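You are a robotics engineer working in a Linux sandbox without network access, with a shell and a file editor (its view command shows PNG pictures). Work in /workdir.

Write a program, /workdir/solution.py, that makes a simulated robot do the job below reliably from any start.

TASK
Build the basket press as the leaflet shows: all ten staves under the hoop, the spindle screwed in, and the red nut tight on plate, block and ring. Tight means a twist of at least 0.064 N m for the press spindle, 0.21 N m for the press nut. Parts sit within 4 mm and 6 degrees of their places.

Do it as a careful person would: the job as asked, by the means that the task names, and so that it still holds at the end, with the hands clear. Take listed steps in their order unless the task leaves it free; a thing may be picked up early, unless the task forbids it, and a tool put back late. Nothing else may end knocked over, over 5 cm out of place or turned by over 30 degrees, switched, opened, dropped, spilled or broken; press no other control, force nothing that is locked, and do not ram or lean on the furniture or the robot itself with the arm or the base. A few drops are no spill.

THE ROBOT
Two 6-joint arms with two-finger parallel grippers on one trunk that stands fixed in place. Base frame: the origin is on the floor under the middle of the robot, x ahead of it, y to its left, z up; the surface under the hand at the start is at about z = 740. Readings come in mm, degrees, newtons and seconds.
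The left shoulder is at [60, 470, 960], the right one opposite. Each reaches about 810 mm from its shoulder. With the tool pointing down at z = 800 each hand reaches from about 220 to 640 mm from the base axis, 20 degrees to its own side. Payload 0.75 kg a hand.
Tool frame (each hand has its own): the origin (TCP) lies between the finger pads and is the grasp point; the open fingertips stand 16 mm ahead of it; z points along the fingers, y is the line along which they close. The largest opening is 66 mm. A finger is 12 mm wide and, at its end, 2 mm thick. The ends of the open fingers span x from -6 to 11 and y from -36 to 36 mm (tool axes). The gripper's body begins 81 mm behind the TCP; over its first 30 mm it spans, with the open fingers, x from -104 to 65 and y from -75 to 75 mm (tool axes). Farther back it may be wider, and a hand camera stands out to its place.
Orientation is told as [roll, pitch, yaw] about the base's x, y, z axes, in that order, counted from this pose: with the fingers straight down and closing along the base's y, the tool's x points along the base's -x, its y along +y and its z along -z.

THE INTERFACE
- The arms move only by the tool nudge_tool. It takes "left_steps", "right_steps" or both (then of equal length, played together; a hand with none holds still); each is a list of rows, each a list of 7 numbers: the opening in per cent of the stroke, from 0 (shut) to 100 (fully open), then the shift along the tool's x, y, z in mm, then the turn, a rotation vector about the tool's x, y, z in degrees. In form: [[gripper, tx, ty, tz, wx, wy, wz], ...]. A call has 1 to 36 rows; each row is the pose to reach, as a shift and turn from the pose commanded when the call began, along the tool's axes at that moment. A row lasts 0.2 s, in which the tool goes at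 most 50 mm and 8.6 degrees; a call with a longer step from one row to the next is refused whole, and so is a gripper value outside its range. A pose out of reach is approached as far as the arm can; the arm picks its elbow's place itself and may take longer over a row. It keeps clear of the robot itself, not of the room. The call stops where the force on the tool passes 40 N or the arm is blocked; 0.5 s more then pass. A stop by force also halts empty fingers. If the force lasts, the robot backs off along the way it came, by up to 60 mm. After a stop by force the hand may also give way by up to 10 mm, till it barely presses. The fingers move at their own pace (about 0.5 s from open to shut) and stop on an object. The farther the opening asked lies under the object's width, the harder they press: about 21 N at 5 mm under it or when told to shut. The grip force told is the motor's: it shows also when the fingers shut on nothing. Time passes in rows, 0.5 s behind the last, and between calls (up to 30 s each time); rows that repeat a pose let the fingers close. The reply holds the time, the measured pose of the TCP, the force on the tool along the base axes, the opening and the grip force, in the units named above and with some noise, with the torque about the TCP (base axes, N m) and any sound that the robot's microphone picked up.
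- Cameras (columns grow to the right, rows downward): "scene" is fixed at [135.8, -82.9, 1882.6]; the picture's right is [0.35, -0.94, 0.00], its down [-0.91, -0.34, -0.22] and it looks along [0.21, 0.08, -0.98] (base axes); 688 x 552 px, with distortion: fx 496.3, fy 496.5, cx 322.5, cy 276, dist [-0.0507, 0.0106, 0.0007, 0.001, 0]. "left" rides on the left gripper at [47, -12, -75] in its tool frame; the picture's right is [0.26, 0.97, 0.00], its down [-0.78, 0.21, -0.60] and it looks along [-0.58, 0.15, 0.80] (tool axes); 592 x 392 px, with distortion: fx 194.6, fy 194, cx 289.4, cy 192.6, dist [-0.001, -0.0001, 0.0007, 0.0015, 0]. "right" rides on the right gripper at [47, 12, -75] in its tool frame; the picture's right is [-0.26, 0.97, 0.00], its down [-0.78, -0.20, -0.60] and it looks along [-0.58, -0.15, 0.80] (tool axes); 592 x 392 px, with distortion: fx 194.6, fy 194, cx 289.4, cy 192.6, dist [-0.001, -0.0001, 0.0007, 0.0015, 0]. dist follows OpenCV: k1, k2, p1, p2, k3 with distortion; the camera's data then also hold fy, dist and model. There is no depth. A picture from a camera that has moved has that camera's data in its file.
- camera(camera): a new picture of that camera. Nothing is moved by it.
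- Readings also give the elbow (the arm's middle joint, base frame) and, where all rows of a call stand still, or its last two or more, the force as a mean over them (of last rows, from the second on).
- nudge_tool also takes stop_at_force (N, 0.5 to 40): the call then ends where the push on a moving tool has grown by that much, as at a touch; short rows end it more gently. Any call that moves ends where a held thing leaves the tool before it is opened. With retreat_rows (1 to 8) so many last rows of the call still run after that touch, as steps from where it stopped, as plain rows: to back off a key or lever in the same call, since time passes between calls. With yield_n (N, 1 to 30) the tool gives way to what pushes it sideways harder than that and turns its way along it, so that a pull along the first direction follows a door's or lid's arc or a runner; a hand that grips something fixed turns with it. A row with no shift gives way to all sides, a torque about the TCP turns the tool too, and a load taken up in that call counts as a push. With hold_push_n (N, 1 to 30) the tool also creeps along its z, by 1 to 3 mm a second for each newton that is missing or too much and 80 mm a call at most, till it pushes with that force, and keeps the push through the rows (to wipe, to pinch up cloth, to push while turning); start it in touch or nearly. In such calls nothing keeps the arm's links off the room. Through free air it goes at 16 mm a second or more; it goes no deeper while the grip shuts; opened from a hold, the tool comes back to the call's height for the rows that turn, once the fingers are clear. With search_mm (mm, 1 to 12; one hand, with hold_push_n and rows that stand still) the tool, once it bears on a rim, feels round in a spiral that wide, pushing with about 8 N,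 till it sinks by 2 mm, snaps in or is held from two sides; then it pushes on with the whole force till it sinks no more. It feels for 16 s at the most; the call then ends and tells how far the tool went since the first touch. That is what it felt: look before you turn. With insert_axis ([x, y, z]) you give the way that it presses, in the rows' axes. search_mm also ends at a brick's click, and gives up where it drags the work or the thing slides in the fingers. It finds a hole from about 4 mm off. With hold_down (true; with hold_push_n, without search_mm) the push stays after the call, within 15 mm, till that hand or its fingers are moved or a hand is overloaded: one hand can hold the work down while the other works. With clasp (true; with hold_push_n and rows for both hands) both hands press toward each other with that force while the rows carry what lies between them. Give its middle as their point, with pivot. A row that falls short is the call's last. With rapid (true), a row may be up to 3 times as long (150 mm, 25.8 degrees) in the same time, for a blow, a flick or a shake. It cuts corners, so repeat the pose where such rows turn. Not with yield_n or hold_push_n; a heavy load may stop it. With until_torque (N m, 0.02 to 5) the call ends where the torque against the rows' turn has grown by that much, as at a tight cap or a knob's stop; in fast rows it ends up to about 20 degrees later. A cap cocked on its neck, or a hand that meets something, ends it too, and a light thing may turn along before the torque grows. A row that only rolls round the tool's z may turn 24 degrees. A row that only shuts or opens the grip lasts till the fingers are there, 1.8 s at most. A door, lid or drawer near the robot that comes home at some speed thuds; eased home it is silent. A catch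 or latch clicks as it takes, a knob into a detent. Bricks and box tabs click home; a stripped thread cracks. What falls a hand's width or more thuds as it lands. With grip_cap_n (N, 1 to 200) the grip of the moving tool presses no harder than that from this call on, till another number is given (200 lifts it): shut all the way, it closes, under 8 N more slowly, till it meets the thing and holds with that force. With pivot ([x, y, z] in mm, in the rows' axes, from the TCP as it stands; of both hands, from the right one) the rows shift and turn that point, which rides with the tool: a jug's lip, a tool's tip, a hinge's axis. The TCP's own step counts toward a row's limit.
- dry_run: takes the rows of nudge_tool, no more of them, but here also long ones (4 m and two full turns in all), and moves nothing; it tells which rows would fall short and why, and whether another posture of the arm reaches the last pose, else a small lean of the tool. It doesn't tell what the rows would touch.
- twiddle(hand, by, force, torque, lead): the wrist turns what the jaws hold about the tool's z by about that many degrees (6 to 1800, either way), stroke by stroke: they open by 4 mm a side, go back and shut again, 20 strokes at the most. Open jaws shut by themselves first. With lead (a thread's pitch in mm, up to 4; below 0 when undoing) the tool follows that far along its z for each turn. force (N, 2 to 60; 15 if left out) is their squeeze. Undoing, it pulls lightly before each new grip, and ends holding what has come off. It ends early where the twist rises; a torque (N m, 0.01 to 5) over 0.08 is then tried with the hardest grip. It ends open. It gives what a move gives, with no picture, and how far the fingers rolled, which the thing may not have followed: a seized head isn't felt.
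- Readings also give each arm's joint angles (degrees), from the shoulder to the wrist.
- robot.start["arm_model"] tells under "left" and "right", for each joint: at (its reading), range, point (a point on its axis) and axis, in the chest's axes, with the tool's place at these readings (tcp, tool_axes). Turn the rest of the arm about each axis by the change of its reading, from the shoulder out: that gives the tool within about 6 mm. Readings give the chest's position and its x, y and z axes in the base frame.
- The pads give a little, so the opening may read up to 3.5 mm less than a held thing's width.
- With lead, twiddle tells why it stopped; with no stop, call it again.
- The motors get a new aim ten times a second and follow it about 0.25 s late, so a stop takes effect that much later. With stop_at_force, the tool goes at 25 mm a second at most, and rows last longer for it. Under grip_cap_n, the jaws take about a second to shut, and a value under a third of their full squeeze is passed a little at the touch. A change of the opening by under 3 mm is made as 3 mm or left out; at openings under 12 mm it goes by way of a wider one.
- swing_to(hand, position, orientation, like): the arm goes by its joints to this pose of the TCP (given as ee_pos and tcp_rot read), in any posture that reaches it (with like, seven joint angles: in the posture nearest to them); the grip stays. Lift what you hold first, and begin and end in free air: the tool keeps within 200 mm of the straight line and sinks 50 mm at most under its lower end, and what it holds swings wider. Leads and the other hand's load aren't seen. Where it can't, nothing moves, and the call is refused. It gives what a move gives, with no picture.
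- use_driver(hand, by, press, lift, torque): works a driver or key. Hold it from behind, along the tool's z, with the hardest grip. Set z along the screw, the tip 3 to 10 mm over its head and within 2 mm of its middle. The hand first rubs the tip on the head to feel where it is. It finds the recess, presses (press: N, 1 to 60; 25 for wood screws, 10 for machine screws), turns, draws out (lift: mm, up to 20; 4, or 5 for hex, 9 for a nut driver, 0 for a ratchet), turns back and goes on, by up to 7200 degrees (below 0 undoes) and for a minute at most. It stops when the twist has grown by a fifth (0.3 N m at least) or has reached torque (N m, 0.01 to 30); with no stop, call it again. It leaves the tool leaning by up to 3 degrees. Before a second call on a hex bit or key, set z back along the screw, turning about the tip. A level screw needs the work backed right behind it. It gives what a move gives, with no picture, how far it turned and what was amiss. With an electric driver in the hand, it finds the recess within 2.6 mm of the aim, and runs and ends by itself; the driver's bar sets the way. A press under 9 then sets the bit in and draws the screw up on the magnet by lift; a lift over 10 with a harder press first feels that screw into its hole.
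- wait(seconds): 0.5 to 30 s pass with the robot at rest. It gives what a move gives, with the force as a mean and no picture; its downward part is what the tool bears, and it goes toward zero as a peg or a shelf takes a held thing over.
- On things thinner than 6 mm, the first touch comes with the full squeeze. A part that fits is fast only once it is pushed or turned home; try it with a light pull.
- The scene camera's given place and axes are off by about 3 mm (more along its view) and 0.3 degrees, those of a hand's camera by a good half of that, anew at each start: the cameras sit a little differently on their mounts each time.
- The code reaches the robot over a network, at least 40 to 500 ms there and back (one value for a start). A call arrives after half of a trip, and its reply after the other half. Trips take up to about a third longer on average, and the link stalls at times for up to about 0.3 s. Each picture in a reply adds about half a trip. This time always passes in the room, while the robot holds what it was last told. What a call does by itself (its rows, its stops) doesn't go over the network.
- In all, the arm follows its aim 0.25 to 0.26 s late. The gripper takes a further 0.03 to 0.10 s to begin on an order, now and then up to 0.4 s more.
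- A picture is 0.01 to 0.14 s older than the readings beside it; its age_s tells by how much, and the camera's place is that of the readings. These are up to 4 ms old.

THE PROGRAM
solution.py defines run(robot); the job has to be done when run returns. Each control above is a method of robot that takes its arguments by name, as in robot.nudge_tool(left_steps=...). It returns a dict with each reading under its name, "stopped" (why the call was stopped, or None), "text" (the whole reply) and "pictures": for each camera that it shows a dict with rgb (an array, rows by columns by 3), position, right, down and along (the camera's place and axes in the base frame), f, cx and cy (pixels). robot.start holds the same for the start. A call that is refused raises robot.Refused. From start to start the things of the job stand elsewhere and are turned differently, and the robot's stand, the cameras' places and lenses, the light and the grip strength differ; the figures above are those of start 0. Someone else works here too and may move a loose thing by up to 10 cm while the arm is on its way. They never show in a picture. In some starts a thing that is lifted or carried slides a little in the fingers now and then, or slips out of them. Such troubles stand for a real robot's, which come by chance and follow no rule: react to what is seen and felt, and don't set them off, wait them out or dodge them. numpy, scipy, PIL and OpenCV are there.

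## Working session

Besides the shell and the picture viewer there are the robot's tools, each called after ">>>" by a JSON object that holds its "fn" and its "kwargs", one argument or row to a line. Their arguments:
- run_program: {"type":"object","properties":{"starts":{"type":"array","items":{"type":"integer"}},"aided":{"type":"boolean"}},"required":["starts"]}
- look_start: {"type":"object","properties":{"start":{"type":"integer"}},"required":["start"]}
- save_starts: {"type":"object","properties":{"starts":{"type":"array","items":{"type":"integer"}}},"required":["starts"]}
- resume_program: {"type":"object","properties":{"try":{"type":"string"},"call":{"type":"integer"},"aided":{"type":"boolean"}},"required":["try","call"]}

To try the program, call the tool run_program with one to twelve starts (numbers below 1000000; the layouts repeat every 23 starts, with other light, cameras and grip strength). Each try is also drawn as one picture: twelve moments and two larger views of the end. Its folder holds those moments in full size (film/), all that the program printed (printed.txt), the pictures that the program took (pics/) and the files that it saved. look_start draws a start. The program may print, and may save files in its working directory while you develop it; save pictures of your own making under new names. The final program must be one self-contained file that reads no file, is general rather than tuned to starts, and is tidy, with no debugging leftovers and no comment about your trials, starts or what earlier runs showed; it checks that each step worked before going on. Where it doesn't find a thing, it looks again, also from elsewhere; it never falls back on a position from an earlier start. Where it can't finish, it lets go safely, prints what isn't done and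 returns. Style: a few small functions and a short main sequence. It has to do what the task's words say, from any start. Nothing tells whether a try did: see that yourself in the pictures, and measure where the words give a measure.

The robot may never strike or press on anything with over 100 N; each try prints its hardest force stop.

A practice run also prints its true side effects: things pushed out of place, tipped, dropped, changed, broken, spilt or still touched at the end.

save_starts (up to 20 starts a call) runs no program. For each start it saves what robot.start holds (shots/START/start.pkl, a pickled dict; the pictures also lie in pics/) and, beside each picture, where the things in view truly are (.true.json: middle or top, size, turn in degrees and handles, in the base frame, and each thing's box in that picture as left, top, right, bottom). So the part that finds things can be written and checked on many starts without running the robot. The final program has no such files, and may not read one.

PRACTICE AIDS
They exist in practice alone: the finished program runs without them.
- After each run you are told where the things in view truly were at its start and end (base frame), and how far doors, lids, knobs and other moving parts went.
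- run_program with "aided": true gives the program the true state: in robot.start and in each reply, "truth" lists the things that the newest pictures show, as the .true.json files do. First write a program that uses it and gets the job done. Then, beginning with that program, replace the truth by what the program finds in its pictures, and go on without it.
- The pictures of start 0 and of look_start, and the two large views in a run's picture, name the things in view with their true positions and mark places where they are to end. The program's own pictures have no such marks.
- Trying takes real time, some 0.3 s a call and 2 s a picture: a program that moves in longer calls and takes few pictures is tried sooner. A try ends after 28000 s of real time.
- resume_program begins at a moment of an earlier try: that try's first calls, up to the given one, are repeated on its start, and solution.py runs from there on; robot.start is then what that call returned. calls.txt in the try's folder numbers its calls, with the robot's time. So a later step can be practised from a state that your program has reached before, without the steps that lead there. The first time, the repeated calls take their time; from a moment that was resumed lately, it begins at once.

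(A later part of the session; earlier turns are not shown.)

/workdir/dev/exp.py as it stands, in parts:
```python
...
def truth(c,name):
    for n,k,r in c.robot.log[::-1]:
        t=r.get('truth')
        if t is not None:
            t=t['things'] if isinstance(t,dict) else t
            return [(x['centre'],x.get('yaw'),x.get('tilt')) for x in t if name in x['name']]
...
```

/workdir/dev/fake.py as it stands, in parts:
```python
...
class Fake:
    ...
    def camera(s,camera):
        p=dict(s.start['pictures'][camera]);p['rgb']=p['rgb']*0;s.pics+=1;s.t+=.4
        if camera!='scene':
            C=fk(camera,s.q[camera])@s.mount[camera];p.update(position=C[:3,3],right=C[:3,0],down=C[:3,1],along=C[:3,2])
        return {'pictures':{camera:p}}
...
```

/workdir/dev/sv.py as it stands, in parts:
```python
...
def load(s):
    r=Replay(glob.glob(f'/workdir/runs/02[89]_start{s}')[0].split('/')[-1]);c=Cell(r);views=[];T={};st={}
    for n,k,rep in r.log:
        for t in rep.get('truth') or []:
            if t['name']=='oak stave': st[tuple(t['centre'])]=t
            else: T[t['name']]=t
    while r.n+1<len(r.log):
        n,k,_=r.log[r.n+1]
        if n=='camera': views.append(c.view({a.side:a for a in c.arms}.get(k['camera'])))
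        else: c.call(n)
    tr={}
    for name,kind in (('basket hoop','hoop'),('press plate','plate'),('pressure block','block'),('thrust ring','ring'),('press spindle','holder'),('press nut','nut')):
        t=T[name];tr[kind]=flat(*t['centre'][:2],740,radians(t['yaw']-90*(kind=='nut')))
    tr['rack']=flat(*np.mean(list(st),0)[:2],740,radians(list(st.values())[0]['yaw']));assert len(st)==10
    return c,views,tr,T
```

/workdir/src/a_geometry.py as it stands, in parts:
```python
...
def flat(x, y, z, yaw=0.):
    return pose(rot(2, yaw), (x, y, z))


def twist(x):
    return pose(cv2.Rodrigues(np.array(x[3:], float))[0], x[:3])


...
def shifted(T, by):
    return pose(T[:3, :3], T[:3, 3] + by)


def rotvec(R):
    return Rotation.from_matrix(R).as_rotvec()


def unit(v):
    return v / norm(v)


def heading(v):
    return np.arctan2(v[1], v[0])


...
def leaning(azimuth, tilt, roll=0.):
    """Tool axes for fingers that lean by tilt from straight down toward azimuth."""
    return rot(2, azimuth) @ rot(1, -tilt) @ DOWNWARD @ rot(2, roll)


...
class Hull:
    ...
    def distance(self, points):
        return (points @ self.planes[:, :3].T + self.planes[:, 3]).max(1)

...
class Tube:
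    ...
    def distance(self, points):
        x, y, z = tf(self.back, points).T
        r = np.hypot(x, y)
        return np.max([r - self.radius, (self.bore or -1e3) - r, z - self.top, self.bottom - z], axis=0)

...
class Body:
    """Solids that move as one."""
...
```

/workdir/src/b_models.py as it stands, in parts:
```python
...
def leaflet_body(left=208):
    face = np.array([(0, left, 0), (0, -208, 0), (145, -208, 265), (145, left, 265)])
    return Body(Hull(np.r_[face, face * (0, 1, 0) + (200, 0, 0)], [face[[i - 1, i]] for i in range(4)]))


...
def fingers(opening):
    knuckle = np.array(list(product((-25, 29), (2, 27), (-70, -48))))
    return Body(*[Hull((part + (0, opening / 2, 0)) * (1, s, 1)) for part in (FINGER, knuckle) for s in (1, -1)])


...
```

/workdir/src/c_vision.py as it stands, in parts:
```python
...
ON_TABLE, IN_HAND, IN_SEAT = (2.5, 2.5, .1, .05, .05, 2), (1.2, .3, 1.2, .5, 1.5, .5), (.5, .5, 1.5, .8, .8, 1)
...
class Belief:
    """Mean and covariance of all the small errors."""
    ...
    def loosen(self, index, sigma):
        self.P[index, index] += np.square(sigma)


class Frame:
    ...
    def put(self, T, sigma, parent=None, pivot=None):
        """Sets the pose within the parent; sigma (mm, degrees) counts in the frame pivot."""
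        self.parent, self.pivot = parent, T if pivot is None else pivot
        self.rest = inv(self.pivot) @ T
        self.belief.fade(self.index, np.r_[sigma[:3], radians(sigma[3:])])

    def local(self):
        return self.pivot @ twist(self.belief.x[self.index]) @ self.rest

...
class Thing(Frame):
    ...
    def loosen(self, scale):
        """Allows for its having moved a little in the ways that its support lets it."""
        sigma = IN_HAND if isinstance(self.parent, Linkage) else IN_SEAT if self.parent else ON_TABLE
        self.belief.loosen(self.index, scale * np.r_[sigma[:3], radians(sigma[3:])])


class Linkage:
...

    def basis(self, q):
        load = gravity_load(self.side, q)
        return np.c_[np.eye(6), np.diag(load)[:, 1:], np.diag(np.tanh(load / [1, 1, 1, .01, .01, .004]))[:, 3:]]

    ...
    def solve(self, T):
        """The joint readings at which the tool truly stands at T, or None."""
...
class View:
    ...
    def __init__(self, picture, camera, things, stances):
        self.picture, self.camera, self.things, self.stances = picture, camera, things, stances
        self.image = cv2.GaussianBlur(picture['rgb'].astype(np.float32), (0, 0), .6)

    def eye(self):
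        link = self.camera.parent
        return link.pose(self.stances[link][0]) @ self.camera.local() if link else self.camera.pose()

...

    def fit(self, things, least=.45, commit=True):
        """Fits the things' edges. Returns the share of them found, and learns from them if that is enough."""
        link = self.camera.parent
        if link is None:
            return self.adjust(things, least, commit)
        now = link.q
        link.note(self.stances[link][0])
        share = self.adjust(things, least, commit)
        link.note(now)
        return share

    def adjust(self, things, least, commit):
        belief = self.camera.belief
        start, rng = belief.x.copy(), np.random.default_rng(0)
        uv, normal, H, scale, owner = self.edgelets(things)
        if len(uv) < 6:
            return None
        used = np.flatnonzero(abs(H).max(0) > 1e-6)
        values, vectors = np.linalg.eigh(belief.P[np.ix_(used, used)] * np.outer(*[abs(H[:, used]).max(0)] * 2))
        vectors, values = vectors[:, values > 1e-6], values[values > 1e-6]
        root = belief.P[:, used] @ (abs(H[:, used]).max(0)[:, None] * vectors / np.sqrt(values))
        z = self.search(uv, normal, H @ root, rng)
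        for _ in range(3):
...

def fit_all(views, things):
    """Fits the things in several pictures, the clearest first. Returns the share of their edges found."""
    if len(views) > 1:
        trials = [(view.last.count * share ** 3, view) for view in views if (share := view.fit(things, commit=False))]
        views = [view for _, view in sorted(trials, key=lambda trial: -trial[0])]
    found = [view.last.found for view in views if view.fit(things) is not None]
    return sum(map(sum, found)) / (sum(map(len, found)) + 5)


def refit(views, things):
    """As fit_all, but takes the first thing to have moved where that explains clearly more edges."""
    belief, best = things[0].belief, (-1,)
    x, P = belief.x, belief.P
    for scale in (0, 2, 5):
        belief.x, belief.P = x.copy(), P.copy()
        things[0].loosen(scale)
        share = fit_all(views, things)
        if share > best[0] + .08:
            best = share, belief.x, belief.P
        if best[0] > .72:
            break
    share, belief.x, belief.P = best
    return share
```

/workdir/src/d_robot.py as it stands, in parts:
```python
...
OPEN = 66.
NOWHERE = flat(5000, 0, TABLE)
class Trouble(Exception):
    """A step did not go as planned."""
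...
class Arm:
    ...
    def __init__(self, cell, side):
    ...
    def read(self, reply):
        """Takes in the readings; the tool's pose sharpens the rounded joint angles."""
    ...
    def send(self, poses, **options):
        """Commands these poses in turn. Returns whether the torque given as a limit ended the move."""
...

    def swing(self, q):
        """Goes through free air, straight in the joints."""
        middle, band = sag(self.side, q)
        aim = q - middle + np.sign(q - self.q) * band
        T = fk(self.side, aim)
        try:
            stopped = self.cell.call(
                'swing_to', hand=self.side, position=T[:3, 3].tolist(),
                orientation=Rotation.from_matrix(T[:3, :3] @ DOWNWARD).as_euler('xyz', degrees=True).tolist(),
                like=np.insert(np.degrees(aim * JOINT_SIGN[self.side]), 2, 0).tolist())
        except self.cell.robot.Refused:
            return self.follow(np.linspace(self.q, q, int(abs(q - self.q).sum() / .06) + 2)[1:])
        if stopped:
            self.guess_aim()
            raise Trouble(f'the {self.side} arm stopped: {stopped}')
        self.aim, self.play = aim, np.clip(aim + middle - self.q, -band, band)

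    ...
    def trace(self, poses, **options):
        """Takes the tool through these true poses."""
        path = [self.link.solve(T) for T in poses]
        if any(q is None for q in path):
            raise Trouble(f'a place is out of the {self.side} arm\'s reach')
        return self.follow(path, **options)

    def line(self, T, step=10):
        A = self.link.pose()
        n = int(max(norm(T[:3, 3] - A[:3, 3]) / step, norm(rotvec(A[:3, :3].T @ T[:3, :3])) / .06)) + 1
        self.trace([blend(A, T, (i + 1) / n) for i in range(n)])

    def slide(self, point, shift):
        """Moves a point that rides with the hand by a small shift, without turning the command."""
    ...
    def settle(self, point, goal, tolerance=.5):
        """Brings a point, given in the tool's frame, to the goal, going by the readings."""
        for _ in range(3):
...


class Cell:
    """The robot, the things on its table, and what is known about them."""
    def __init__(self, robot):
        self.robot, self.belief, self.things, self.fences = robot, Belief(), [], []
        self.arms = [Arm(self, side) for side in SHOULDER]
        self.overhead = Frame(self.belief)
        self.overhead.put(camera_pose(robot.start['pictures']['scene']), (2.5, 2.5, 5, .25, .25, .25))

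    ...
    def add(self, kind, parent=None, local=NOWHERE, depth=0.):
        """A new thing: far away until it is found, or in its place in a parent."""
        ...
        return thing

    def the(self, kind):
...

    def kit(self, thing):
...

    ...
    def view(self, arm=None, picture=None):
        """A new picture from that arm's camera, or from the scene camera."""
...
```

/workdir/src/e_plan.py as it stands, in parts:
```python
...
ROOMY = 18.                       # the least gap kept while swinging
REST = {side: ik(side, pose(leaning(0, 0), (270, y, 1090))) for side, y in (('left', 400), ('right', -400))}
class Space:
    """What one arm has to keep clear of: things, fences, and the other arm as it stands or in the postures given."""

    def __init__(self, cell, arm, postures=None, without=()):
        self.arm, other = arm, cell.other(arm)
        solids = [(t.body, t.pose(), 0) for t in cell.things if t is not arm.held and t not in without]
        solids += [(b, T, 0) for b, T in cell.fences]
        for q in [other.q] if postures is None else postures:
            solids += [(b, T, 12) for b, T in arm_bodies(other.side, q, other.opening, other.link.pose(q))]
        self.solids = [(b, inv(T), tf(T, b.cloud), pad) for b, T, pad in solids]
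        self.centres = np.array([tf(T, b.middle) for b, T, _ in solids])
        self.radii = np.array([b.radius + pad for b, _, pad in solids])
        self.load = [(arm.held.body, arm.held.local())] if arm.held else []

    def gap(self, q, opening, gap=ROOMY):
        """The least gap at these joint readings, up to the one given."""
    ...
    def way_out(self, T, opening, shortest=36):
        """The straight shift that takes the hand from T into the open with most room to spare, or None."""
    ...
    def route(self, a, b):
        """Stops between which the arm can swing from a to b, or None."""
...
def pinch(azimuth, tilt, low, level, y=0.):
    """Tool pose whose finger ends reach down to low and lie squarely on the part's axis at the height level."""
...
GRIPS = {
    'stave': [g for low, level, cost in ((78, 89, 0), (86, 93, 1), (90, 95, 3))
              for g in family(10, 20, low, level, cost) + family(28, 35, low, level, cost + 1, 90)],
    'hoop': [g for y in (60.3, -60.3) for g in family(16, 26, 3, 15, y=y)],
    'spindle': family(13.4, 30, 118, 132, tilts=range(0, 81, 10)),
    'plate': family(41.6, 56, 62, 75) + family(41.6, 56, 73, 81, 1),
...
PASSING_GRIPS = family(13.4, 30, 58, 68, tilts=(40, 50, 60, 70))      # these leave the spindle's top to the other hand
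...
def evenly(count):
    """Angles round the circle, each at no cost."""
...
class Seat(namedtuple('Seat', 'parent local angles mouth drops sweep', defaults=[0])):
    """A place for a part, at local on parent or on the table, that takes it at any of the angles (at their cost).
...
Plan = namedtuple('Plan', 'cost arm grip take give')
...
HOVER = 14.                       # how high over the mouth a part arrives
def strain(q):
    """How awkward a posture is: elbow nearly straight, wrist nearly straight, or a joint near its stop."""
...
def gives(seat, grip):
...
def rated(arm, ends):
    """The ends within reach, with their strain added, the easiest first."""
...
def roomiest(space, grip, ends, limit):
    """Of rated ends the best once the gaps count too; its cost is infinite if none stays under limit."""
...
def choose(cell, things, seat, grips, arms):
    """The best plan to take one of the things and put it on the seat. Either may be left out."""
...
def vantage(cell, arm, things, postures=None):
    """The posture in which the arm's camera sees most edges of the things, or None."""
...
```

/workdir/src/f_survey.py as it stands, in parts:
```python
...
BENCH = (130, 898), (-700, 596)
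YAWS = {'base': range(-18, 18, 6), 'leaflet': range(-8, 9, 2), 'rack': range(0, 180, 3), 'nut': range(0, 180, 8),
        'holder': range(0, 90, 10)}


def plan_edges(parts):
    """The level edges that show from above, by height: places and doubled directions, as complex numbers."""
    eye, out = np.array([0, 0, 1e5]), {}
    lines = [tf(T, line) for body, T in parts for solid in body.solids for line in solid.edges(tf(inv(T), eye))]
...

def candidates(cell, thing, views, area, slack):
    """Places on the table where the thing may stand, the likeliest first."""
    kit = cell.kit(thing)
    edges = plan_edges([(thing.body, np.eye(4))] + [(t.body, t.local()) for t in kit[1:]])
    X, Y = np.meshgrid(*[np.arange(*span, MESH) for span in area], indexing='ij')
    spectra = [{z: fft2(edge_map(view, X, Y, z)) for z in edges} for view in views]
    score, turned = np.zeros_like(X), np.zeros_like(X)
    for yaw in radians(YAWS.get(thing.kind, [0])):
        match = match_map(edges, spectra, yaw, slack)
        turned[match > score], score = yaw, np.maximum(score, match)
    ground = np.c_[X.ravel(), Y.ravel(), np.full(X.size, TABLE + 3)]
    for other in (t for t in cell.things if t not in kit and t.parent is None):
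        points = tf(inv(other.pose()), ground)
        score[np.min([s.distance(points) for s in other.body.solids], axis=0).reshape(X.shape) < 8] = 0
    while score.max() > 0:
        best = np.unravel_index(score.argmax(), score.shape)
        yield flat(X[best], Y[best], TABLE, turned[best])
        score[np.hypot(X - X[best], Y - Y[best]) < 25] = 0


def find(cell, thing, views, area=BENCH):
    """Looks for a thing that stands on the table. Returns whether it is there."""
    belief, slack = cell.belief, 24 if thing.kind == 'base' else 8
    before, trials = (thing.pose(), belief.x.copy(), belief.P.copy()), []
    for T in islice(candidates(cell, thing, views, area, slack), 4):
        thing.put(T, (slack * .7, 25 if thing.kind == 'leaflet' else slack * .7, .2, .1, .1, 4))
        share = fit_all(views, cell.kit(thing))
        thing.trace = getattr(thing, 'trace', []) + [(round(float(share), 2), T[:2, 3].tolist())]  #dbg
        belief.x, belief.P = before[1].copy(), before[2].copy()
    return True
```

```bash
cd /workdir && python3 - <<'E'
def sub(f,a,b,n=1):
    s=open(f).read();assert s.count(a)>=1,(f,a);open(f,'w').write(s.replace(a,b) if n==0 else s.replace(a,b,n))
V='src/c_vision.py'
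sub(V,'def fit_all(views, things):','def fit_all(views, things, least=.5):')
sub(V,'if view.fit(things) is not None]','if view.fit(things, least) is not None]')
sub(V,'def fit(self, things, least=.45, commit=True):','def fit(self, things, least=.5, commit=True):')
sub(V,'''    share, belief.x, belief.P = best
''','''    share, belief.x, belief.P = best
    say('    fit', things[0].kind, len(things), '%.2f' % share, scale, [v.last and '%s%d:%.2f/%d' % (v.tag[0][0], v.tag[1], v.last.share, len(v.last.found)) for v in views])  #dbg
''')
sub(V,'''        self.image = cv2.GaussianBlur''','''        self.last, self.tag = None, picture.get('tag', ('s', 0))  #dbg
        self.image = cv2.GaussianBlur''')
sub(V,'''        belief = self.camera.belief
        start, rng''','''        belief = self.camera.belief
        self.last = None  #dbg
        start, rng''')
F='src/f_survey.py'
s=open(F).read()
s=s[:s.index('def find(')]+'''def find(cell, thing, views):
    """Looks for a thing that stands on the table. Returns whether it is there."""
    belief, slack, trials = cell.belief, 24 if thing.kind == 'base' else 8, []
    sigma = (slack * .7, 25 if thing.kind == 'leaflet' else slack * .7, .2, .1, .1, 4)
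    x, P = belief.x, belief.P
    for T in islice(candidates(cell, thing, views, slack), 4):
        belief.x, belief.P = x.copy(), P.copy()
        thing.put(T, sigma)
        trials.append((fit_all(views, cell.kit(thing), .55), T, belief.x, belief.P))
        if trials[-1][0] > .8:
            break
    say('  find', thing.kind, [(round(float(t[0]), 2), t[1][:2, 3].tolist()) for t in trials])  #dbg
    for share, T, *state in sorted(trials, key=lambda trial: -trial[0])[:2]:
        thing.put(T, sigma)
        belief.x, belief.P = state
        if share > .6 or share > .3 and refit(inspect(cell, cell.kit(thing)), cell.kit(thing)) > .5:
            return True
    belief.x, belief.P = x, P
    thing.put(NOWHERE, sigma)
    return False


def scan(cell, stations):
    """Pictures of the table: one from above with the arms out of the way, and one from each hand at each station."""
    for arm in sorted(cell.arms, key=lambda arm: -abs(arm.link.pose()[1, 3])):
        park(cell, arm)
    views = [cell.view()]
    for arm in (arm for arm in cell.arms if not arm.held):
        side = np.sign(SHOULDER[arm.side][1])
        for x, y, tilt, azimuth in stations:
            q = arm.link.solve(pose(leaning(side * radians(azimuth), radians(tilt)), (x, side * y, 985)))
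            if q is not None:
                travel(cell, arm, q)
                views.append(cell.view(arm))
        park(cell, arm)
    return views


def survey(cell, things):
    """Finds these things, wherever they stand. Till then the arms keep above all that may be on the table."""
    views = []
    cell.fences.append(UNSEEN)
    try:
        for stations in STATIONS:
            views += scan(cell, stations)
            things = [thing for thing in things if not find(cell, thing, views)]
            if not things:
                return
    finally:
        cell.fences.pop()
    raise Trouble('not found: ' + ', '.join(thing.kind for thing in things))


def find_parts(cell):
    things = [cell.add(kind) for kind in ('base', 'leaflet', 'rack', 'hoop', 'plate', 'nut', 'holder', 'block', 'ring')]
    for slot in SLOTS:
        cell.add('stave', cell.the('rack'), slot, 18)
    cell.add('spindle', cell.the('holder'), flat(0, 0, 6), 34)
    survey(cell, things)
    base = cell.the('base')
    cell.fences += [(NEXT_WORKPLACE, flat(0, base.pose()[1, 3], 0)), (leaflet_body(900), cell.the('leaflet').pose())]
'''
s=s.replace("def candidates(cell, thing, views, area, slack):","def candidates(cell, thing, views, slack):").replace("for span in area]","for span in BENCH]")
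s=s.replace('''        'holder': range(0, 90, 10)}
''','''        'holder': range(0, 90, 10)}
STATIONS = [[(350, 360, -5, -8), (450, 360, 22, -8), (450, 100, 22, -8), (350, 100, -5, -8)],     # x, y, tilt, azimuth
            [(300, 230, -15, -8), (540, 420, 45, 0), (540, 220, 45, -8), (480, 40, 38, -25)]]
UNSEEN = Body(box((200, 900), (-700, 900), (TABLE, 915))), np.eye(4)
NEXT_WORKPLACE = Body(box((150, 900), (440, 1200), (TABLE, 860)), box((150, 900), (700, 1200), (TABLE, 960)))
''')
open(F,'w').write(s)
E
cat > src/e_travel.py <<'E'
# ---------------------------------------------------------------- moving through free air

def leave(cell, arm):
    """Draws the hand out into the open, unless it is there."""
    space, T = Space(cell, arm), arm.link.pose()
    if space.gap(arm.q, arm.width) < ROOMY - 5:
        out = space.way_out(T, arm.width)
        say('  leave', arm.side, out)  #dbg
        if out is None:
            arm.slide(T[:3, 3], 45 * UP)
        else:
            arm.line(shifted(T, out), 15)


def travel(cell, arm, q):
    if abs(q - arm.q).max() > .04:
        leave(cell, arm)
        stops = Space(cell, arm).route(arm.q, q)
        if stops is None:
            raise Trouble(f'no free way for the {arm.side} arm')
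        for stop in stops:
            arm.swing(stop)


def park(cell, arm):
    travel(cell, arm, REST[arm.side])
    if not arm.held and arm.opening < OPEN:
        arm.grip(OPEN)


def approach(cell, arm, T, shortest):
    """Swings the hand to where a straight move leads to T. Returns the direction back from there."""
    out = Space(cell, arm).way_out(T, arm.width, shortest)
    say('  approach', arm.side, out)  #dbg
    if out is None:
        raise Trouble(f'no room for the {arm.side} hand')
    travel(cell, arm, arm.link.solve(shifted(T, out)))
    return unit(out)


def post(cell, arm, things, postures=None):
    """Sends a free hand to where it can watch the things, clear of the other arm's postures. Returns it in a list."""
    q = None if arm.held else vantage(cell, arm, things, postures)
    if q is None or Space(cell, arm).route(arm.q, q) is None:
        return []
    travel(cell, arm, q)
    return [arm]


def inspect(cell, things):
    """A close picture of the things, in a list, from the nearest free hand that can get one."""
    for arm in cell.arms:
        park(cell, arm)
    for arm in sorted(cell.arms, key=lambda arm: norm(things[0].pose()[:3, 3] - SHOULDER[arm.side])):
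        if post(cell, arm, things):
            return [cell.view(arm)]
    return []
E
cat > src/g_handle.py <<'E'
# ---------------------------------------------------------------- picking and placing

SEEN = .42                        # the share of a thing's edges that proves it to be there
OFFSETS = [(0, 0), (0, 0), (2, 0), (-1, 1.7), (-1, -1.7)]


def sight(cell, thing, eyes, anchor=None):
    """Fits the anchor's parts and then the thing in new pictures. Returns the share of the thing found."""
    views = [cell.view(eye) for eye in eyes]
    anchor = anchor or thing.parent
    if isinstance(anchor, Thing):
        refit(views, [t for t in cell.kit(anchor) if t is not thing])
    return refit(views, [thing])


def reach_for(cell, arm, thing, tool, opening):
    """Sets the open fingers at the pose tool in the thing's frame, looking on the way that it is still there."""
    if not cell.other(arm).held:
        park(cell, cell.other(arm))
    leave(cell, arm)
    arm.grip(opening)
    back = approach(cell, arm, thing.pose() @ tool, 45)
    for near in (False, True):
        if near:
            arm.line(shifted(thing.pose() @ tool, 4 * back))
        if sight(cell, thing, [arm]) < SEEN:
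            raise Trouble(f'the {thing.kind} is not where it was')
    arm.settle(np.zeros(3), (thing.pose() @ tool)[:3, 3], .8)


def close_on(arm, grip, name):
    arm.grip(0)
    if abs(arm.width - grip.width + 1) > 3.5:
        raise Trouble(f'the fingers missed the {name}')


def pick(cell, arm, grip, thing, angle):
    """Takes the thing from where it stands, or from the other hand."""
    other, tool = cell.other(arm), flat(0, 0, 0, angle) @ grip.tool
    reach_for(cell, arm, thing, tool, grip.spread)
    miss = inv(arm.link.pose()) @ thing.pose() @ tool
    close_on(arm, grip, thing.kind)
    say('  gripped', arm.width, 'miss', miss[:3, 3], np.degrees(rotvec(miss[:3, :3])))  #dbg
    squared = twist([miss[0, 3], 0, miss[2, 3], 0, rotvec(miss[:3, :3])[1], 0])
    thing.put(squared @ inv(grip.tool), IN_HAND, arm.link, pose(p=(3, 0, 8)))
    arm.held = thing
    if other.held:
        other.held = None
        other.grip(grip.spread + 10)
        park(cell, other)
    arm.settle(np.zeros(3), arm.link.pose()[:3, 3] + (thing.depth + 10) * UP, 2)
    thing.depth = 0
    leave(cell, arm)
    sight(cell, thing, [arm])
    say('  in hand', err(thing.local() @ grip.tool, np.eye(4)), truth(cell, thing))  #dbg


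def align(cell, arm, seat, height, offset, eyes):
    """Brings the held part's foot to that height over the seat."""
    thing = arm.held
    for _ in range(4):
        sight(cell, thing, eyes, seat.parent)
        goal = tf(seat.pose(height), (*offset, 0))
        miss = norm((goal - thing.pose()[:3, 3]) * [1, 1, .3])
        say('  align', err(thing.pose(), seat.pose(height, heading((inv(seat.pose()) @ thing.pose())[:, 0]))), truth(cell, thing))  #dbg
        arm.settle(thing.local()[:3, 3], goal)
        if miss < 2.5:
            return


def descend(arm, goal, mouth):
    """Lowers the held part's foot to the goal, or till it bears on something. Returns the way asked for in vain."""
    foot, owed = arm.held.local()[:3, 3], 0.
    at = tf(arm.link.pose(), foot)
    while owed < 9 and at[2] > goal[2] + .5:
        step = min(at[2] - goal[2] + 1, 5 if at[2] > mouth - 12 else 12)
        across = (goal - at)[:2] * (at[2] > mouth + 1.5 and owed < 2)
        arm.slide(at, np.r_[across, -step])
        before, at = at, tf(arm.link.pose(), foot)
        owed = max(owed + step - before[2] + at[2], 0)
        say('  down', at - goal, '%.1f' % owed, arm.force)  #dbg
    return owed


def start_thread(arm, seat, angle):
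    """Turns the held part into its thread and pulls on it. Returns the way asked for in vain, downward."""
    hand = inv(arm.held.local())
    arm.trace([seat.pose(-5, a) @ hand for a in np.linspace(angle, angle - seat.sweep, 10)[1:]])
    at = arm.link.pose()[:3, 3]
    arm.slide(at, 22 * UP)
    say('  pulled', arm.link.pose()[:3, 3] - at, arm.force, truth(arm.cell, arm.held))  #dbg
    return arm.link.pose()[2, 3] - at[2] - 22


def lower(cell, arm, seat, angle, drop, eyes):
    """Lets the held part down into the seat, trying beside the first place if it won't go in."""
    thing = arm.held
    for offset in OFFSETS:
        arm.line(seat.pose(seat.mouth + 7, angle) @ inv(thing.local()))
        align(cell, arm, seat, seat.mouth + 5, offset, eyes)
        owed = descend(arm, tf(seat.pose(drop), (*offset, -2 * (drop == 0))), seat.pose(seat.mouth)[2, 3])
        if seat.sweep:
            owed = start_thread(arm, seat, angle)
        arm.link.jolt()
        sight(cell, thing, eyes, seat.parent)
        height = (inv(seat.pose()) @ thing.pose())[2, 3]
        say('  height %.1f owed %.1f' % (height, owed), truth(cell, thing))  #dbg
        arm.shift(.7 * owed * UP)
        if height < (6 if seat.sweep else max(drop + 3.5, min(seat.mouth - 8, drop + 12))):
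            return
        arm.slide(thing.pose()[:3, 3], max(seat.mouth + 7 - height, 0) * UP)
    raise Trouble(f'the {thing.kind} does not go into its place')


def seated(thing, T):
    miss = inv(T) @ thing.pose()
    return norm(miss[:3, 3]) < 3 and miss[2, 2] > cos(radians(4))


def place(cell, arm, grip, seat, planned):
    """Puts the held part on the seat, lets go, and checks that it stands there."""
    thing, other, space = arm.held, cell.other(arm), Space(cell, arm, loaded=False)
    grip = grip._replace(tool=inv(thing.local()))
    angle, drop = roomiest(space, grip, rated(arm, gives(seat, grip)), np.inf).choice or planned

    def tool(height, turn=0.):
        return seat.pose(height, angle - turn) @ inv(thing.local())

    approach(cell, arm, tool(seat.mouth + HOVER), 12)
    sight(cell, thing, [arm], seat.parent)
    eyes = [arm]
    if thing.kind != 'stave':
        arm.line(tool(seat.mouth + HOVER))
        postures = [arm.link.solve(T) for T in (tool(drop), tool(drop, seat.sweep), tool(drop + 50, seat.sweep))]
        eyes += post(cell, other, [thing, seat.parent or thing], [arm.q] + [q for q in postures if q is not None])
    lower(cell, arm, seat, angle, drop, eyes)
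    arm.grip(grip.spread)
    arm.held, thing.depth = None, seat.mouth
    thing.put(seat.local @ flat(0, 0, 0, angle - seat.sweep), IN_SEAT if seat.parent else ON_TABLE, seat.parent)
    leave(cell, arm)
    share = sight(cell, thing, eyes)
    say('  placed', err(thing.pose(), seat.pose(0, angle - seat.sweep)), truth(cell, thing))  #dbg
    if share < SEEN or seat.parent and not seated(thing, seat.pose()):
        raise Trouble(f'the {thing.kind} is not in its place')


# ---------------------------------------------------------------- getting a part to its seat

OFFER = Seat(None, flat(380, 0, 810), {radians(a): 0 for a in (-90, -75, 75, 90)}, 0, (0,))      # held out in the air


class Ghost(namedtuple('Ghost', 'kind depth T')):
    """A part as it would stand somewhere."""

    def pose(self):
        return self.T


def pocket(cell, k):
    return Seat(cell.the('base'), POCKETS[k], {radians(a + skew): abs(skew) for a in (0, 180) for skew in (0, 4, -4)}, 18, (0, 5, 9))


def stopovers(cell, kind):
    """Free places where a part can stand for a while."""
    if kind == 'spindle':
        return [Seat(cell.the('holder'), flat(0, 0, 6), evenly(24), 34, (0, 8))]
    if kind == 'stave':
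        feet = np.array([thing.pose()[:3, 3] for thing in cell.things])
        seats = [pocket(cell, k) for k in range(10)] + [Seat(cell.the('rack'), S, evenly(2), 18, (0, 5, 9)) for S in SLOTS]
        return [seat for seat in seats if norm(feet - seat.pose()[:3, 3], axis=1).min() > 15]
    spots = [flat(x, y, TABLE) for y in (0, 70, -70, 140, -140, 250, -250) for x in (360, 300, 420)]
    return [Seat(None, T, evenly(24), 0, (1,)) for T in spots
            if all(t.body.distance(tf(inv(t.pose()) @ T, BODIES[kind].cloud), 30) > 25 for t in cell.things)]


def next_move(cell, things, seat, grips):
    """A plan for one of the things, and where it ends: on the seat or, if that is too awkward, half way."""
    kind, arms = things[0].kind, [arm for arm in cell.arms if not arm.held]
    plan, end = choose(cell, things, seat, grips, arms), seat
    ideal = choose(cell, [], seat, grips, arms) if plan.cost > 15 else plan
    least = plan.cost - 10
    if len(arms) == 2 and ideal.cost < least:
        if kind == 'spindle':
            first = choose(cell, things, OFFER, PASSING_GRIPS, [cell.other(ideal.arm)])
            return (first, OFFER) if first.cost < least else (plan, seat)
        for stop in islice(stopovers(cell, kind), 10):
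            second = choose(cell, [Ghost(kind, stop.mouth, stop.pose())], seat, grips, arms)
            first = choose(cell, things, stop, grips, arms) if second.cost < least else second
            if max(first.cost, second.cost) < least:
                plan, end, least = first, stop, max(first.cost, second.cost) - 2
    return plan, end


def recover(cell, thing):
    """After a mishap: frees the hands and makes sure where the thing is."""
    for arm in cell.arms:
        if arm.held and arm.width < 4:
            arm.held = None
            thing.put(flat(*thing.pose()[:2, 3], TABLE), ON_TABLE)
        if not arm.held and arm.opening == 0:
            arm.grip(arm.width + 10)
        leave(cell, arm)
    if not isinstance(thing.parent, Linkage):
        support = thing.parent or thing
        views = inspect(cell, [thing, support])
        if min(refit(views, cell.kit(support)), refit(views, [thing])) < SEEN:
            survey(cell, [support])


def install(cell, kind, seat):
    """Brings a part of that kind onto the seat, and returns it."""
    things, grips = [t for t in cell.things if t.kind == kind and t not in cell.fitted], GRIPS[kind]
    plan = end = None
    for tries_left in range(6, -1, -1):
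        try:
            if not (plan and plan.arm.held and end is not OFFER):
                plan, end = next_move(cell, things, seat, grips)
                if plan.arm is None:
                    raise Trouble(f'neither hand can bring the {kind} to its place')
                say('plan', kind, describe(plan), 'to', 'seat' if end is seat else end.pose()[:3, 3], now(cell))  #dbg
                pick(cell, plan.arm, plan.grip, *plan.take.choice)
                things = [plan.arm.held]
            if end is OFFER:
                travel(cell, plan.arm, plan.arm.link.solve(plan.give.poses[0]))
                continue
            place(cell, plan.arm, plan.grip, end, plan.give.choice)
            if end is seat:
                cell.fitted.append(things[0])
                return things[0]
        except Trouble as trouble:
            say('TROUBLE', trouble, now(cell))  #dbg
            if not tries_left or plan.arm is None:
                raise
            grips = [grip for grip in grips if grip is not plan.grip]
            recover(cell, plan.take.choice[0])
    raise Trouble(f'the {kind} is not in its place')
E
cat > src/h_screw.py <<'E'
# ---------------------------------------------------------------- screwing

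PITCH = 2.
SPINDLE_HOME, NUT_HOME = FLOOR - 10, FLOOR + 120      # heights of their feet over the table when tight
CRANK, WING = 38., 17.5                               # where a finger pushes on a wing: radius and height
FIRST, LAST = radians(275), radians(45)               # bearings between which a stroke on the nut runs


def height_of(cell, thing):
    return (inv(cell.the('base').pose()) @ thing.pose())[2, 3]


def widest_stroke(cell, spindle):
    """Hand, grip and directions of the fingers (falling) for the longest stroke on the spindle."""
    best = (-np.inf,)
    for arm in cell.arms:
        space, ahead = Space(cell, arm, [REST[cell.other(arm).side]]), heading(spindle.pose()[:3, 3] - SHOULDER[arm.side])
        for grip in GRIPS['spindle']:
            run = []
            for angle in ahead + radians(np.arange(90, -91, -5)):
                q = arm.link.solve(flat(*spindle.pose()[:3, 3], angle) @ grip.tool)
                run = run[-20:] + [angle] if strain(q) < 12 and space.gap(q, grip.spread, 6) > 5 else []
                best = max(best, (len(run) - grip.cost / 2, arm, grip, run), key=lambda option: option[0])
    if len(best[3]) < 5:
        raise Trouble('neither hand can turn the spindle')
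    return best[1:]


def screw_spindle(cell, spindle):
    """Turns the spindle stroke by stroke till the twist rises, then on till the jaws slip."""
    arm, grip, angles = widest_stroke(cell, spindle)
    say('strokes', arm.side, len(angles) * 5 - 5, describe(Plan(0, arm, grip, None, None)), now(cell))  #dbg
    base, foot, tight = cell.the('base'), height_of(cell, spindle), 0

    def sweep(angles, **options):
        return arm.trace([flat(*tf(base.pose(), (0, 0, foot)), angle) @ grip.tool for angle in angles], **options)

    reach_for(cell, arm, spindle, inv(spindle.pose()) @ flat(*spindle.pose()[:3, 3], angles[0]) @ grip.tool, grip.spread)
    turns_due, turned = (foot - SPINDLE_HOME) / PITCH, 0.
    while tight < 2 and turned < turns_due + 2.5:
        close_on(arm, grip, 'spindle')
        resisted = sweep(angles[1:8]) if tight else sweep(angles[1:], until_torque=.04)
        stroke = [a for a in angles if sin(a - heading((arm.link.pose() @ inv(grip.tool))[:, 0])) > 0]
        turned += max(len(stroke) - 1, 3) * 5 / 360
        foot = max(foot - PITCH * len(stroke) * 5 / 360, SPINDLE_HOME)
        tight += bool(tight or resisted and turned > turns_due - 1.2)
        say('  stroke', len(stroke) * 5, '%.2f of %.2f' % (turned, turns_due), resisted, arm.width, arm.force, truth(cell, spindle))  #dbg
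        arm.grip(grip.spread)
        sweep(stroke[::-1] or angles[:1])
        arm.settle(np.zeros(3), tf(flat(*tf(base.pose(), (0, 0, foot)), angles[0]), grip.tool[:3, 3]), 2.5)
    spindle.put(flat(0, 0, SPINDLE_HOME), IN_SEAT, base)
    leave(cell, arm)
    if sight(cell, spindle, [arm]) < SEEN or not seated(spindle, base.pose() @ flat(0, 0, SPINDLE_HOME)):
        raise Trouble('the spindle is not screwed home')
    say('  home', height_of(cell, spindle) - SPINDLE_HOME)  #dbg


class Crank(namedtuple('Crank', 'arm ahead tilt')):
    """A way to push the nut's wings round with shut fingers. Bearings count from the direction ahead."""

    def tool(self, nut, bearing, lift=0.):
        azimuth = self.ahead + np.interp(bearing, (LAST, FIRST), radians([-22, 28]))
        at = nut.pose()[:3, 3] + rot(2, self.ahead + bearing) @ (CRANK, 0, lift)
        return pose(p=at) @ pinch(azimuth, self.tilt, 0, WING)


def best_crank(cell, nut):
    best, least = None, np.inf
    for arm in cell.arms:
        space = Space(cell, arm, [REST[cell.other(arm).side]], [nut])
        for turn, tilt in product(range(-30, 31, 10), range(15, 66, 5)):
            crank = Crank(arm, heading(nut.pose()[:3, 3] - SHOULDER[arm.side]) + radians(turn), radians(tilt))
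            postures = [arm.link.solve(crank.tool(nut, b, lift)) for b in np.linspace(LAST, FIRST, 6) for lift in (-10, 42)]
            cost = max(map(strain, postures)) + ((tilt - 25) / 8) ** 2
            if cost < least and min(space.gap(q, 0, 5) for q in postures[::2]) > 3:
                best, least = crank, cost
    if best is None:
        raise Trouble('neither hand can turn the nut')
    return best


def push_wing(crank, nut, bearings, friction):
    """Pushes on step by step, noting the force. Returns whether it rose over what the joints' friction explains."""
    for bearing in bearings:
        crank.arm.trace([crank.tool(nut, bearing + radians(a)) for a in (7.5, 0)])
        push = crank.arm.force @ rot(2, crank.ahead + bearing)[:, 1]
        earlier = friction.setdefault(round(bearing, 2), [])
        say('  push %.0f %.1f' % (np.degrees(bearing), push), np.array(earlier), truth(crank.arm.cell, nut))  #dbg
        if push > min(earlier + [14]) + 11:
            return True
        earlier.append(max(push, 3))
    return False


def screw_nut(cell, nut):
    """Pushes the nut's wings round, half a turn a stroke, till it is tight."""
    crank, base, friction = best_crank(cell, nut), cell.the('base'), {}
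    arm, steps = crank.arm, np.arange(LAST, FIRST, radians(15))[::-1]
    say('crank', arm.side, np.degrees(crank[1:]), now(cell))  #dbg
    park(cell, cell.other(arm))
    leave(cell, arm)
    arm.grip(0)
    approach(cell, arm, crank.tool(nut, LAST, 42), 6)
    arm.line(crank.tool(nut, LAST, 42))
    for _ in range(24):
        if sight(cell, nut, [arm]) < SEEN and sight(cell, nut, post(cell, cell.other(arm), [nut])) < SEEN:
            raise Trouble('the nut is not where it was')
        entry = FIRST - (FIRST - radians(40) + crank.ahead - heading(nut.pose()[:, 0])) % pi
        height, bearings = height_of(cell, nut) - NUT_HOME, steps[steps < entry - .05]
        say('  entry %.0f height %.1f' % (np.degrees(entry), height), truth(cell, nut))  #dbg
        arm.trace([crank.tool(nut, b, 42) for b in np.linspace(LAST, entry, 9)] + [crank.tool(nut, entry, h) for h in (28, 14, 0)])
        if height > 5:
            tight = arm.trace([crank.tool(nut, b) for b in bearings])
        else:
            tight = push_wing(crank, nut, bearings, friction)
        finger = (heading(arm.link.pose()[:3, 3] - nut.pose()[:3, 3]) - crank.ahead) % (2 * pi)
        arm.trace([crank.tool(nut, min(finger + .25, FIRST), h) for h in (0, 14, 28, 42)])
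        yaw = crank.ahead + finger - radians(18) - heading(base.pose()[:, 0])
        nut.put(flat(0, 0, NUT_HOME + max(height - PITCH / 2, 0), yaw), (.3, .3, 1, .2, .2, 12), base)
        if tight:
            break
    share = sight(cell, nut, [arm])
    say('  home', height_of(cell, nut) - NUT_HOME, truth(cell, nut))  #dbg
    if not tight or share < SEEN or not seated(nut, base.pose() @ flat(0, 0, NUT_HOME)):
        raise Trouble('the nut is not tight on the ring')
E
cat > src/i_main.py <<'E'
# ---------------------------------------------------------------- the job

def axle_seat(cell, height, mouth, drops, sweep=0):
    return Seat(cell.the('base'), flat(0, 0, FLOOR + height), evenly(24), mouth, drops, radians(sweep))


def set_staves(cell, pockets):
    """Fills these pockets, the most awkward first, while there is still room round them."""
    def ease(k):
        return -choose(cell, [], pocket(cell, k), [g for g in GRIPS['stave'] if g.width < 20], cell.arms).cost

    for k in sorted(pockets, key=ease):
        say('POCKET', k, mark(cell))  #dbg
        install(cell, 'stave', pocket(cell, k))


def set_hoop(cell):
    install(cell, 'hoop', Seat(cell.the('base'), flat(0, 0, FLOOR + 85, radians(-72)), evenly(10), 15, (2, 5, 8)))


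STEPS = {
    'finding the parts': find_parts,
    'the first five staves': lambda cell: set_staves(cell, range(5)),
    'the other five staves': lambda cell: set_staves(cell, range(5, 10)),
    'the hoop': set_hoop,
    'starting the spindle': lambda cell: install(cell, 'spindle', axle_seat(cell, -1, 1, (0,), 45)),
    'screwing the spindle in': lambda cell: screw_spindle(cell, cell.the('spindle')),
    'the plate': lambda cell: install(cell, 'plate', axle_seat(cell, 0, 136, (3, 12, 20, 28, 36))),
    'the block': lambda cell: install(cell, 'block', axle_seat(cell, 88, 48, (3, 10, 18))),
    'the ring': lambda cell: install(cell, 'ring', axle_seat(cell, 110, 26, (3, 8))),
    'starting the nut': lambda cell: install(cell, 'nut', axle_seat(cell, 132.5, 3.5, (0,), 45)),
    'tightening the nut': lambda cell: screw_nut(cell, cell.the('nut')),
}


def stand_down(cell):
    for arm in cell.arms:
        leave(cell, arm)
    for arm in cell.arms:
        park(cell, arm)


def run(robot):
    cell, undone = Cell(robot), list(STEPS)
    cell, undone = resumed(cell, undone)  #dbg
    try:
        while undone:
            say('STEP', undone[0], mark(cell, undone))  #dbg
            STEPS[undone[0]](cell)
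            undone.pop(0)
    except Trouble as trouble:
        print(f'Stopped: {trouble}.')
    stand_down(cell)
    print('Not done: ' + ', '.join(undone) if undone else 'The press is built.')
E
python3 - <<'E'
def sub(f,a,b,n=1):
    s=open(f).read();assert s.count(a)>=1,(f,a);open(f,'w').write(s.replace(a,b) if n==0 else s.replace(a,b,n))
import os;os.chdir('/workdir')
sub('src/e_plan.py','def __init__(self, cell, arm, postures=None, without=()):','def __init__(self, cell, arm, postures=None, without=(), loaded=True):')
sub('src/e_plan.py','if arm.held else []\n','if arm.held and loaded else []\n')
sub('src/c_vision.py','''    def basis(self, q):''','''    def jolt(self):
        """Allows for a push on the hand having moved it within the wrist's play."""
        self.belief.loosen(self.stray, 3 * self.STRAY)

    def basis(self, q):''')
sub('src/d_robot.py','''    def swing(self, q):''','''    def shift(self, by):
        """Shifts the command alone, to take back a push."""
        if norm(by) > 2:
            self.send([shifted(fk(self.side, self.aim), by)])

    def swing(self, q):''')
sub('src/d_robot.py','self.robot, self.belief, self.things, self.fences = robot, Belief(), [], []','self.robot, self.belief, self.things, self.fitted, self.fences = robot, Belief(), [], [], []')
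E
cat shots/0/*scene*.true.json | head -c 1500; ls shots/0; python3 -c "
import pickle;l=pickle.load(open('/workdir/runs/027_start0/log.pkl','rb'))
for i in (1,2,3): print(l[i][0],{k:v for k,v in l[i][2].items() if k not in('pictures',)})
" | cut -c1-2500
```

```text
pics
start.pkl
camera {'stopped': None, 'text': 'taken', 'taken': '', 'truth': [{'name': 'oak stave', 'centre': [404.0, 340.0, 800.0], 'size': [28.0, 10.0, 100.0], 'yaw': -91.0, 'tilt': 0, 'foot_top_z': [750.0, 850.0]}, {'name': 'oak stave', 'centre': [404.0, 298.0, 800.0], 'size': [28.0, 10.0, 100.0], 'yaw': -91.0, 'tilt': 0, 'foot_top_z': [750.0, 850.0]}, {'name': 'oak stave', 'centre': [403.0, 256.0, 800.0], 'size': [28.0, 10.0, 100.0], 'yaw': -91.0, 'tilt': 0, 'foot_top_z': [750.0, 850.0]}, {'name': 'oak stave', 'centre': [484.0, 340.0, 800.0], 'size': [28.0, 10.0, 100.0], 'yaw': -91.0, 'tilt': 0, 'foot_top_z': [750.0, 850.0]}, {'name': 'oak stave', 'centre': [484.0, 298.0, 800.0], 'size': [28.0, 10.0, 100.0], 'yaw': -91.0, 'tilt': 0, 'foot_top_z': [750.0, 850.0]}, {'name': 'oak stave', 'centre': [483.0, 256.0, 800.0], 'size': [28.0, 10.0, 100.0], 'yaw': -91.0, 'tilt': 0, 'foot_top_z': [750.0, 850.0]}, {'name': 'oak stave', 'centre': [483.0, 214.0, 800.0], 'size': [28.0, 10.0, 100.0], 'yaw': -91.0, 'tilt': 0, 'foot_top_z': [750.0, 850.0]}, {'name': 'oak stave', 'centre': [482.0, 172.0, 800.0], 'size': [28.0, 10.0, 100.0], 'yaw': -91.0, 'tilt': 0, 'foot_top_z': [750.0, 850.0]}, {'name': 'basket hoop', 'centre': [598.0, -126.0, 749.0], 'size': [138.0, 138.0, 19.0], 'yaw': -75.0, 'tilt': 0, 'foot_top_z': [740.0, 759.0]}, {'name': 'press plate', 'centre': [739.0, -366.0, 784.0], 'size': [92.0, 92.0, 88.0], 'yaw': -80.0, 'tilt': 0, 'foot_top_z': [740.0, 828.0]}, {'name': 'pressure block', 'centre': [306.0, -347.0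, 751.0], 'size': [52.0, 52.0, 22.0], 'yaw': -99.0, 'tilt': 0, 'foot_top_z': [740.0, 762.0]}, {'name': 'thrust ring', 'centre': [333.0, -151.0, 745.0], 'size': [36.0, 36.0, 10.0], 'yaw': -152.0, 'tilt': 0, 'foot_top_z': [740.0, 750.0]}, {'name': 'press spindle', 'centre': [545.0, 35.0, 848.0], 'size': [14.0, 14.0, 146.0], 'yaw': 64.0, 'tilt': 0, 'foot_top_z': [775.0, 921.0]}, {'name': 'press nut', 'centre': [407.0, 50.0, 753.0], 'size': [30.0, 106.0, 26.0], 'yaw': 139.0, 'tilt': 0, 'foot_top_z': [740.0, 766.0]}, {'name': 'stave holder', 'centre': [443.0, 256.0, 754.0], 'size': [224.0, 128.0, 28.0], 'yaw': -91.0, 'tilt': 0, 'foot_top_z': [740.0, 768.0]}, {'name': 'leaflet', 'centre': [801.0, 46.0, 873.0], 'size': [420.0, 193.0, 265.0], 'yaw': -88.0, 'tilt': 0, 'foot_top_z': [740.0, 1005.0]}]}
nudge_tool {'stopped': None, 'text': "time: 225.2\nleft_ee_pos: [414.3, 87.9, 910.2]\nleft_tcp_rot: [-1.0, -58.6, -20.9]\nleft_contact_force: [0.8, -0.6, -0.7]\nleft_wrist_torque: [-0.01, 0.0, 0.02]\nleft_gripper_width: 66.0\nleft_finger_force: 0.1\nleft_joint angles: [58.3, 19.7, 0.0, 114.2, -101.4, 30.9, 124.7]\nleft_elbow: [143.1, 336.1, 1221.9]\nright_ee_pos: [543.2, 34.4, 904.2]\nright_tcp_rot: [0.8, -49.4, 79.9]\nright_contact_force: [-5.9, -4.0, 0.7]\nright_wrist_torque: [0.0, -0.05, -0.06]\nright_gripper_width: 26.1\nright_finger_force: 0.0\nright_joint angles: [37.7, 56.5, 0.0, 41.4, 42.5, 50.3, -61.1]\nright_elbow: [284.1, -296.9, 1075.9]\nright joints allow a turn about the tool's z of: [230.0, -110.0]\nchest position: [0.1, 0.1, 960.1]\nchest axes: [[1.0, 0.0, 0.0], [0.0, 1.0, 0.0], [0.0, 0.0, 1.0]]", 'time': 225.2, 'left_ee_pos': [414.3, 87.9, 910.2], 'left_tcp_rot': [-1.0, -58.6, -20.9], 'left_contact_force': [0.8, -0.6, -0.7], 'left_wrist_torque': [-0.01, 0.0, 0.02], 'left_gripper_width':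 66.0, 'left_finger_force': 0.1, 'left_joint angles': [58.3, 19.7, 0.0, 114.2, -101.4, 30.9, 124.7], 'left_elbow': [143.1, 336.1, 1221.9], 'right_ee_pos': [543.2, 34.4, 904.2], 'right_tcp_rot': [0.8, -49.4, 79.9], 'right_contact_force': [-5.9, -4.0, 0.7], 'right_wrist_torque': [0.0, -0.05, -0.06], 'right_gripper_width': 26.1, 'right_finger_force': 0.0, 'right_joint angles': [37.7, 56.5, 0.0, 41.4, 42.5, 50.3, -61.1], 'right_elbow': [284.1, -296.9, 1075.9], "right joints allow a turn about the tool's z of": [230.0, -110.0], 'chest position': [0.1, 0.1, 960.1], 'chest axes': [[1.0, 0.0, 0.0], [0.0, 1.0, 0.0], [0.0, 0.0, 1.0]], 'truth': [{'name': 'oak stave', 'centre': [404.0, 340.0, 800.0], 'size': [28.0, 10.0, 100.0], 'yaw': -91.0, 'tilt': 0, 'foot_top_z': [750.0, 850.0]}, {'name': 'oak stave', 'centre': [404.0, 298.0, 800.0], 'size': [28.0, 10.0, 100.0], 'yaw': -91.0, 'tilt': 0, 'foot_top_z': [750.0, 850.0]}, {'name': 'oak stave', 'centre': [403.0, 256.0, 800.0], 'size': [28.0, 10.0, 100.0], 'yaw': -91.0, 'tilt': 0, 'foot_top_z': [750.0, 850.0]}, {'name': 'oak stave', 'centre': [484.0, 340.0, 800.0], 'size': [28.0, 10.0, 100.0], 'yaw': -91.0, 'tilt': 0, 'foot_top_z': [750.0, 850.0]}, {'name': 'oak stave', 'centre': [484.0, 298.0, 800.0], 'size': [28.0, 10.0, 100.0], 'yaw': -91.0, 'tilt': 0, 'foot_top_z': [750.0, 850.0]}, {'name': 'oak stave', 'centre': [483.0, 256.0, 800.0], 'size': [28.0, 10.0, 100.0], 'yaw': -91.0, 'tilt': 0, 'foot_top_z': [750.0, 850.0]},
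nudge_tool {'stopped': None, 'text': "time: 226.8\nleft_ee_pos: [414.3, 87.9, 910.2]\nleft_tcp_rot: [-1.0, -58.6, -20.9]\nleft_contact_force: [0.4, 0.4, -0.3]\nleft_mean force: [-0.02, 0.03, 0.02]\nleft_wrist_torque: [-0.02, -0.01, -0.01]\nleft_gripper_width: 66.0\nleft_finger_force: 0.0\nleft_joint angles: [58.3, 19.7, 0.0, 114.2, -101.4, 30.9, 124.7]\nleft_elbow: [143.1, 336.1, 1221.9]\nright_ee_pos: [544.5, 34.2, 904.6]\nright_tcp_rot: [0.5, -49.6, 80.1]\nright_contact_force: [-2.7, -1.8, 0.6]\nright_mean force: [-2.96, -2.07, 0.44]\nright_wrist_torque: [-0.03, 0.08, 0.01]\nright_gripper_width: 13.0\nright_finger_force: 21.3\nright_joint angles: [37.6, 56.7, 0.0, 41.2, 42.5, 50.3, -61.3]\nright_elbow: [284.9, -297.0, 1075.2]\nright joints allow a turn about the tool's z of: [230.0, -110.0]\nchest position: [0.1, 0.1, 960.1]\nchest axes: [[1.0, 0.0, 0.0], [0.0, 1.0, 0.0], [0.0, 0.0, 1.0]]", 'time': 226.8, 'left_ee_pos': [414.3, 87.9, 910.2], 'left_tcp_rot': [-1.0, -58.6, -20.9], 'left_contact_force': [0.4, 0.4, -0.3], 'left_mean force': [-0.02, 0.03, 0.02], 'left_wrist_torque': [-0.02, -0.01, -0.01], 'left_gripper_width': 66.0, 'left_finger_force': 0.0, 'left_joint angles': [58.3, 19.7, 0.0, 114.2, -101.4, 30.9, 124.7], 'left_elbow': [143.1, 336.1, 1221.9], 'right_ee_pos': [544.5, 34.2, 904.6], 'right_tcp_rot': [0.5, -49.6, 80.1], 'right_contact_force': [-2.7, -1.8, 0.6], 'right_mean force': [-2.96, -2.07, 0.44], 'right_wrist_torque': [-0.03, 0.08, 0.01], 'right_gripper_width': 13.0, 'right_finger_force': 21.3, 'right_joint angles': [37.6, 56.7, 0.0, 41.2, 42.5, 50.3, -61.3], 'right_elbow': [284.9, -297.0, 1075.2], "right joints allow a turn about the tool's z of": [230.0, -110.0], 'chest position': [0.1, 0.1, 960.1], 'chest axes': [[1.0, 0.0, 0.0], [0.0, 1.0, 0.0], [0.0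, 0.0, 1.0]], 'truth': [{'name': 'oak stave', 'centre': [404.0, 340.0, 800.0], 'size': [28.0, 10.0, 100.0], 'yaw': -91.0, 'tilt': 0, 'foot_top_z': [750.0, 850.0]}, {'name': 'oak stave', 'centre': [404.0, 298.0, 800.0], 'size': [28.0, 10.0, 100.0], 'yaw': -91.0, 'tilt': 0, 'foot_top_z': [750.0, 850.0]}, {'name': 'oak stave', 'centre': [403.0, 256.0, 800.0], 'size': [28.0, 10.0, 100.0], 'yaw': -91.0, 'tilt': 0, 'foot_top_z': [750.0, 850.0]}, {'name': 'oak stave', 'centre': [484.0, 340.0, 800.0], 'size': [28.0, 10.0, 100.0], 'yaw': -91.0, 'tilt': 0, 'foot_top_z': [750.0, 850.0]}, {'name': 'oak stave', 'centre': [484.0, 298.0, 800.0], 'size': [28.0, 10.0, 100.0], 'yaw': -91.0, 'tilt': 0, 'foocat: 'shots/0/*scene*.true.json': No such file or directory
```

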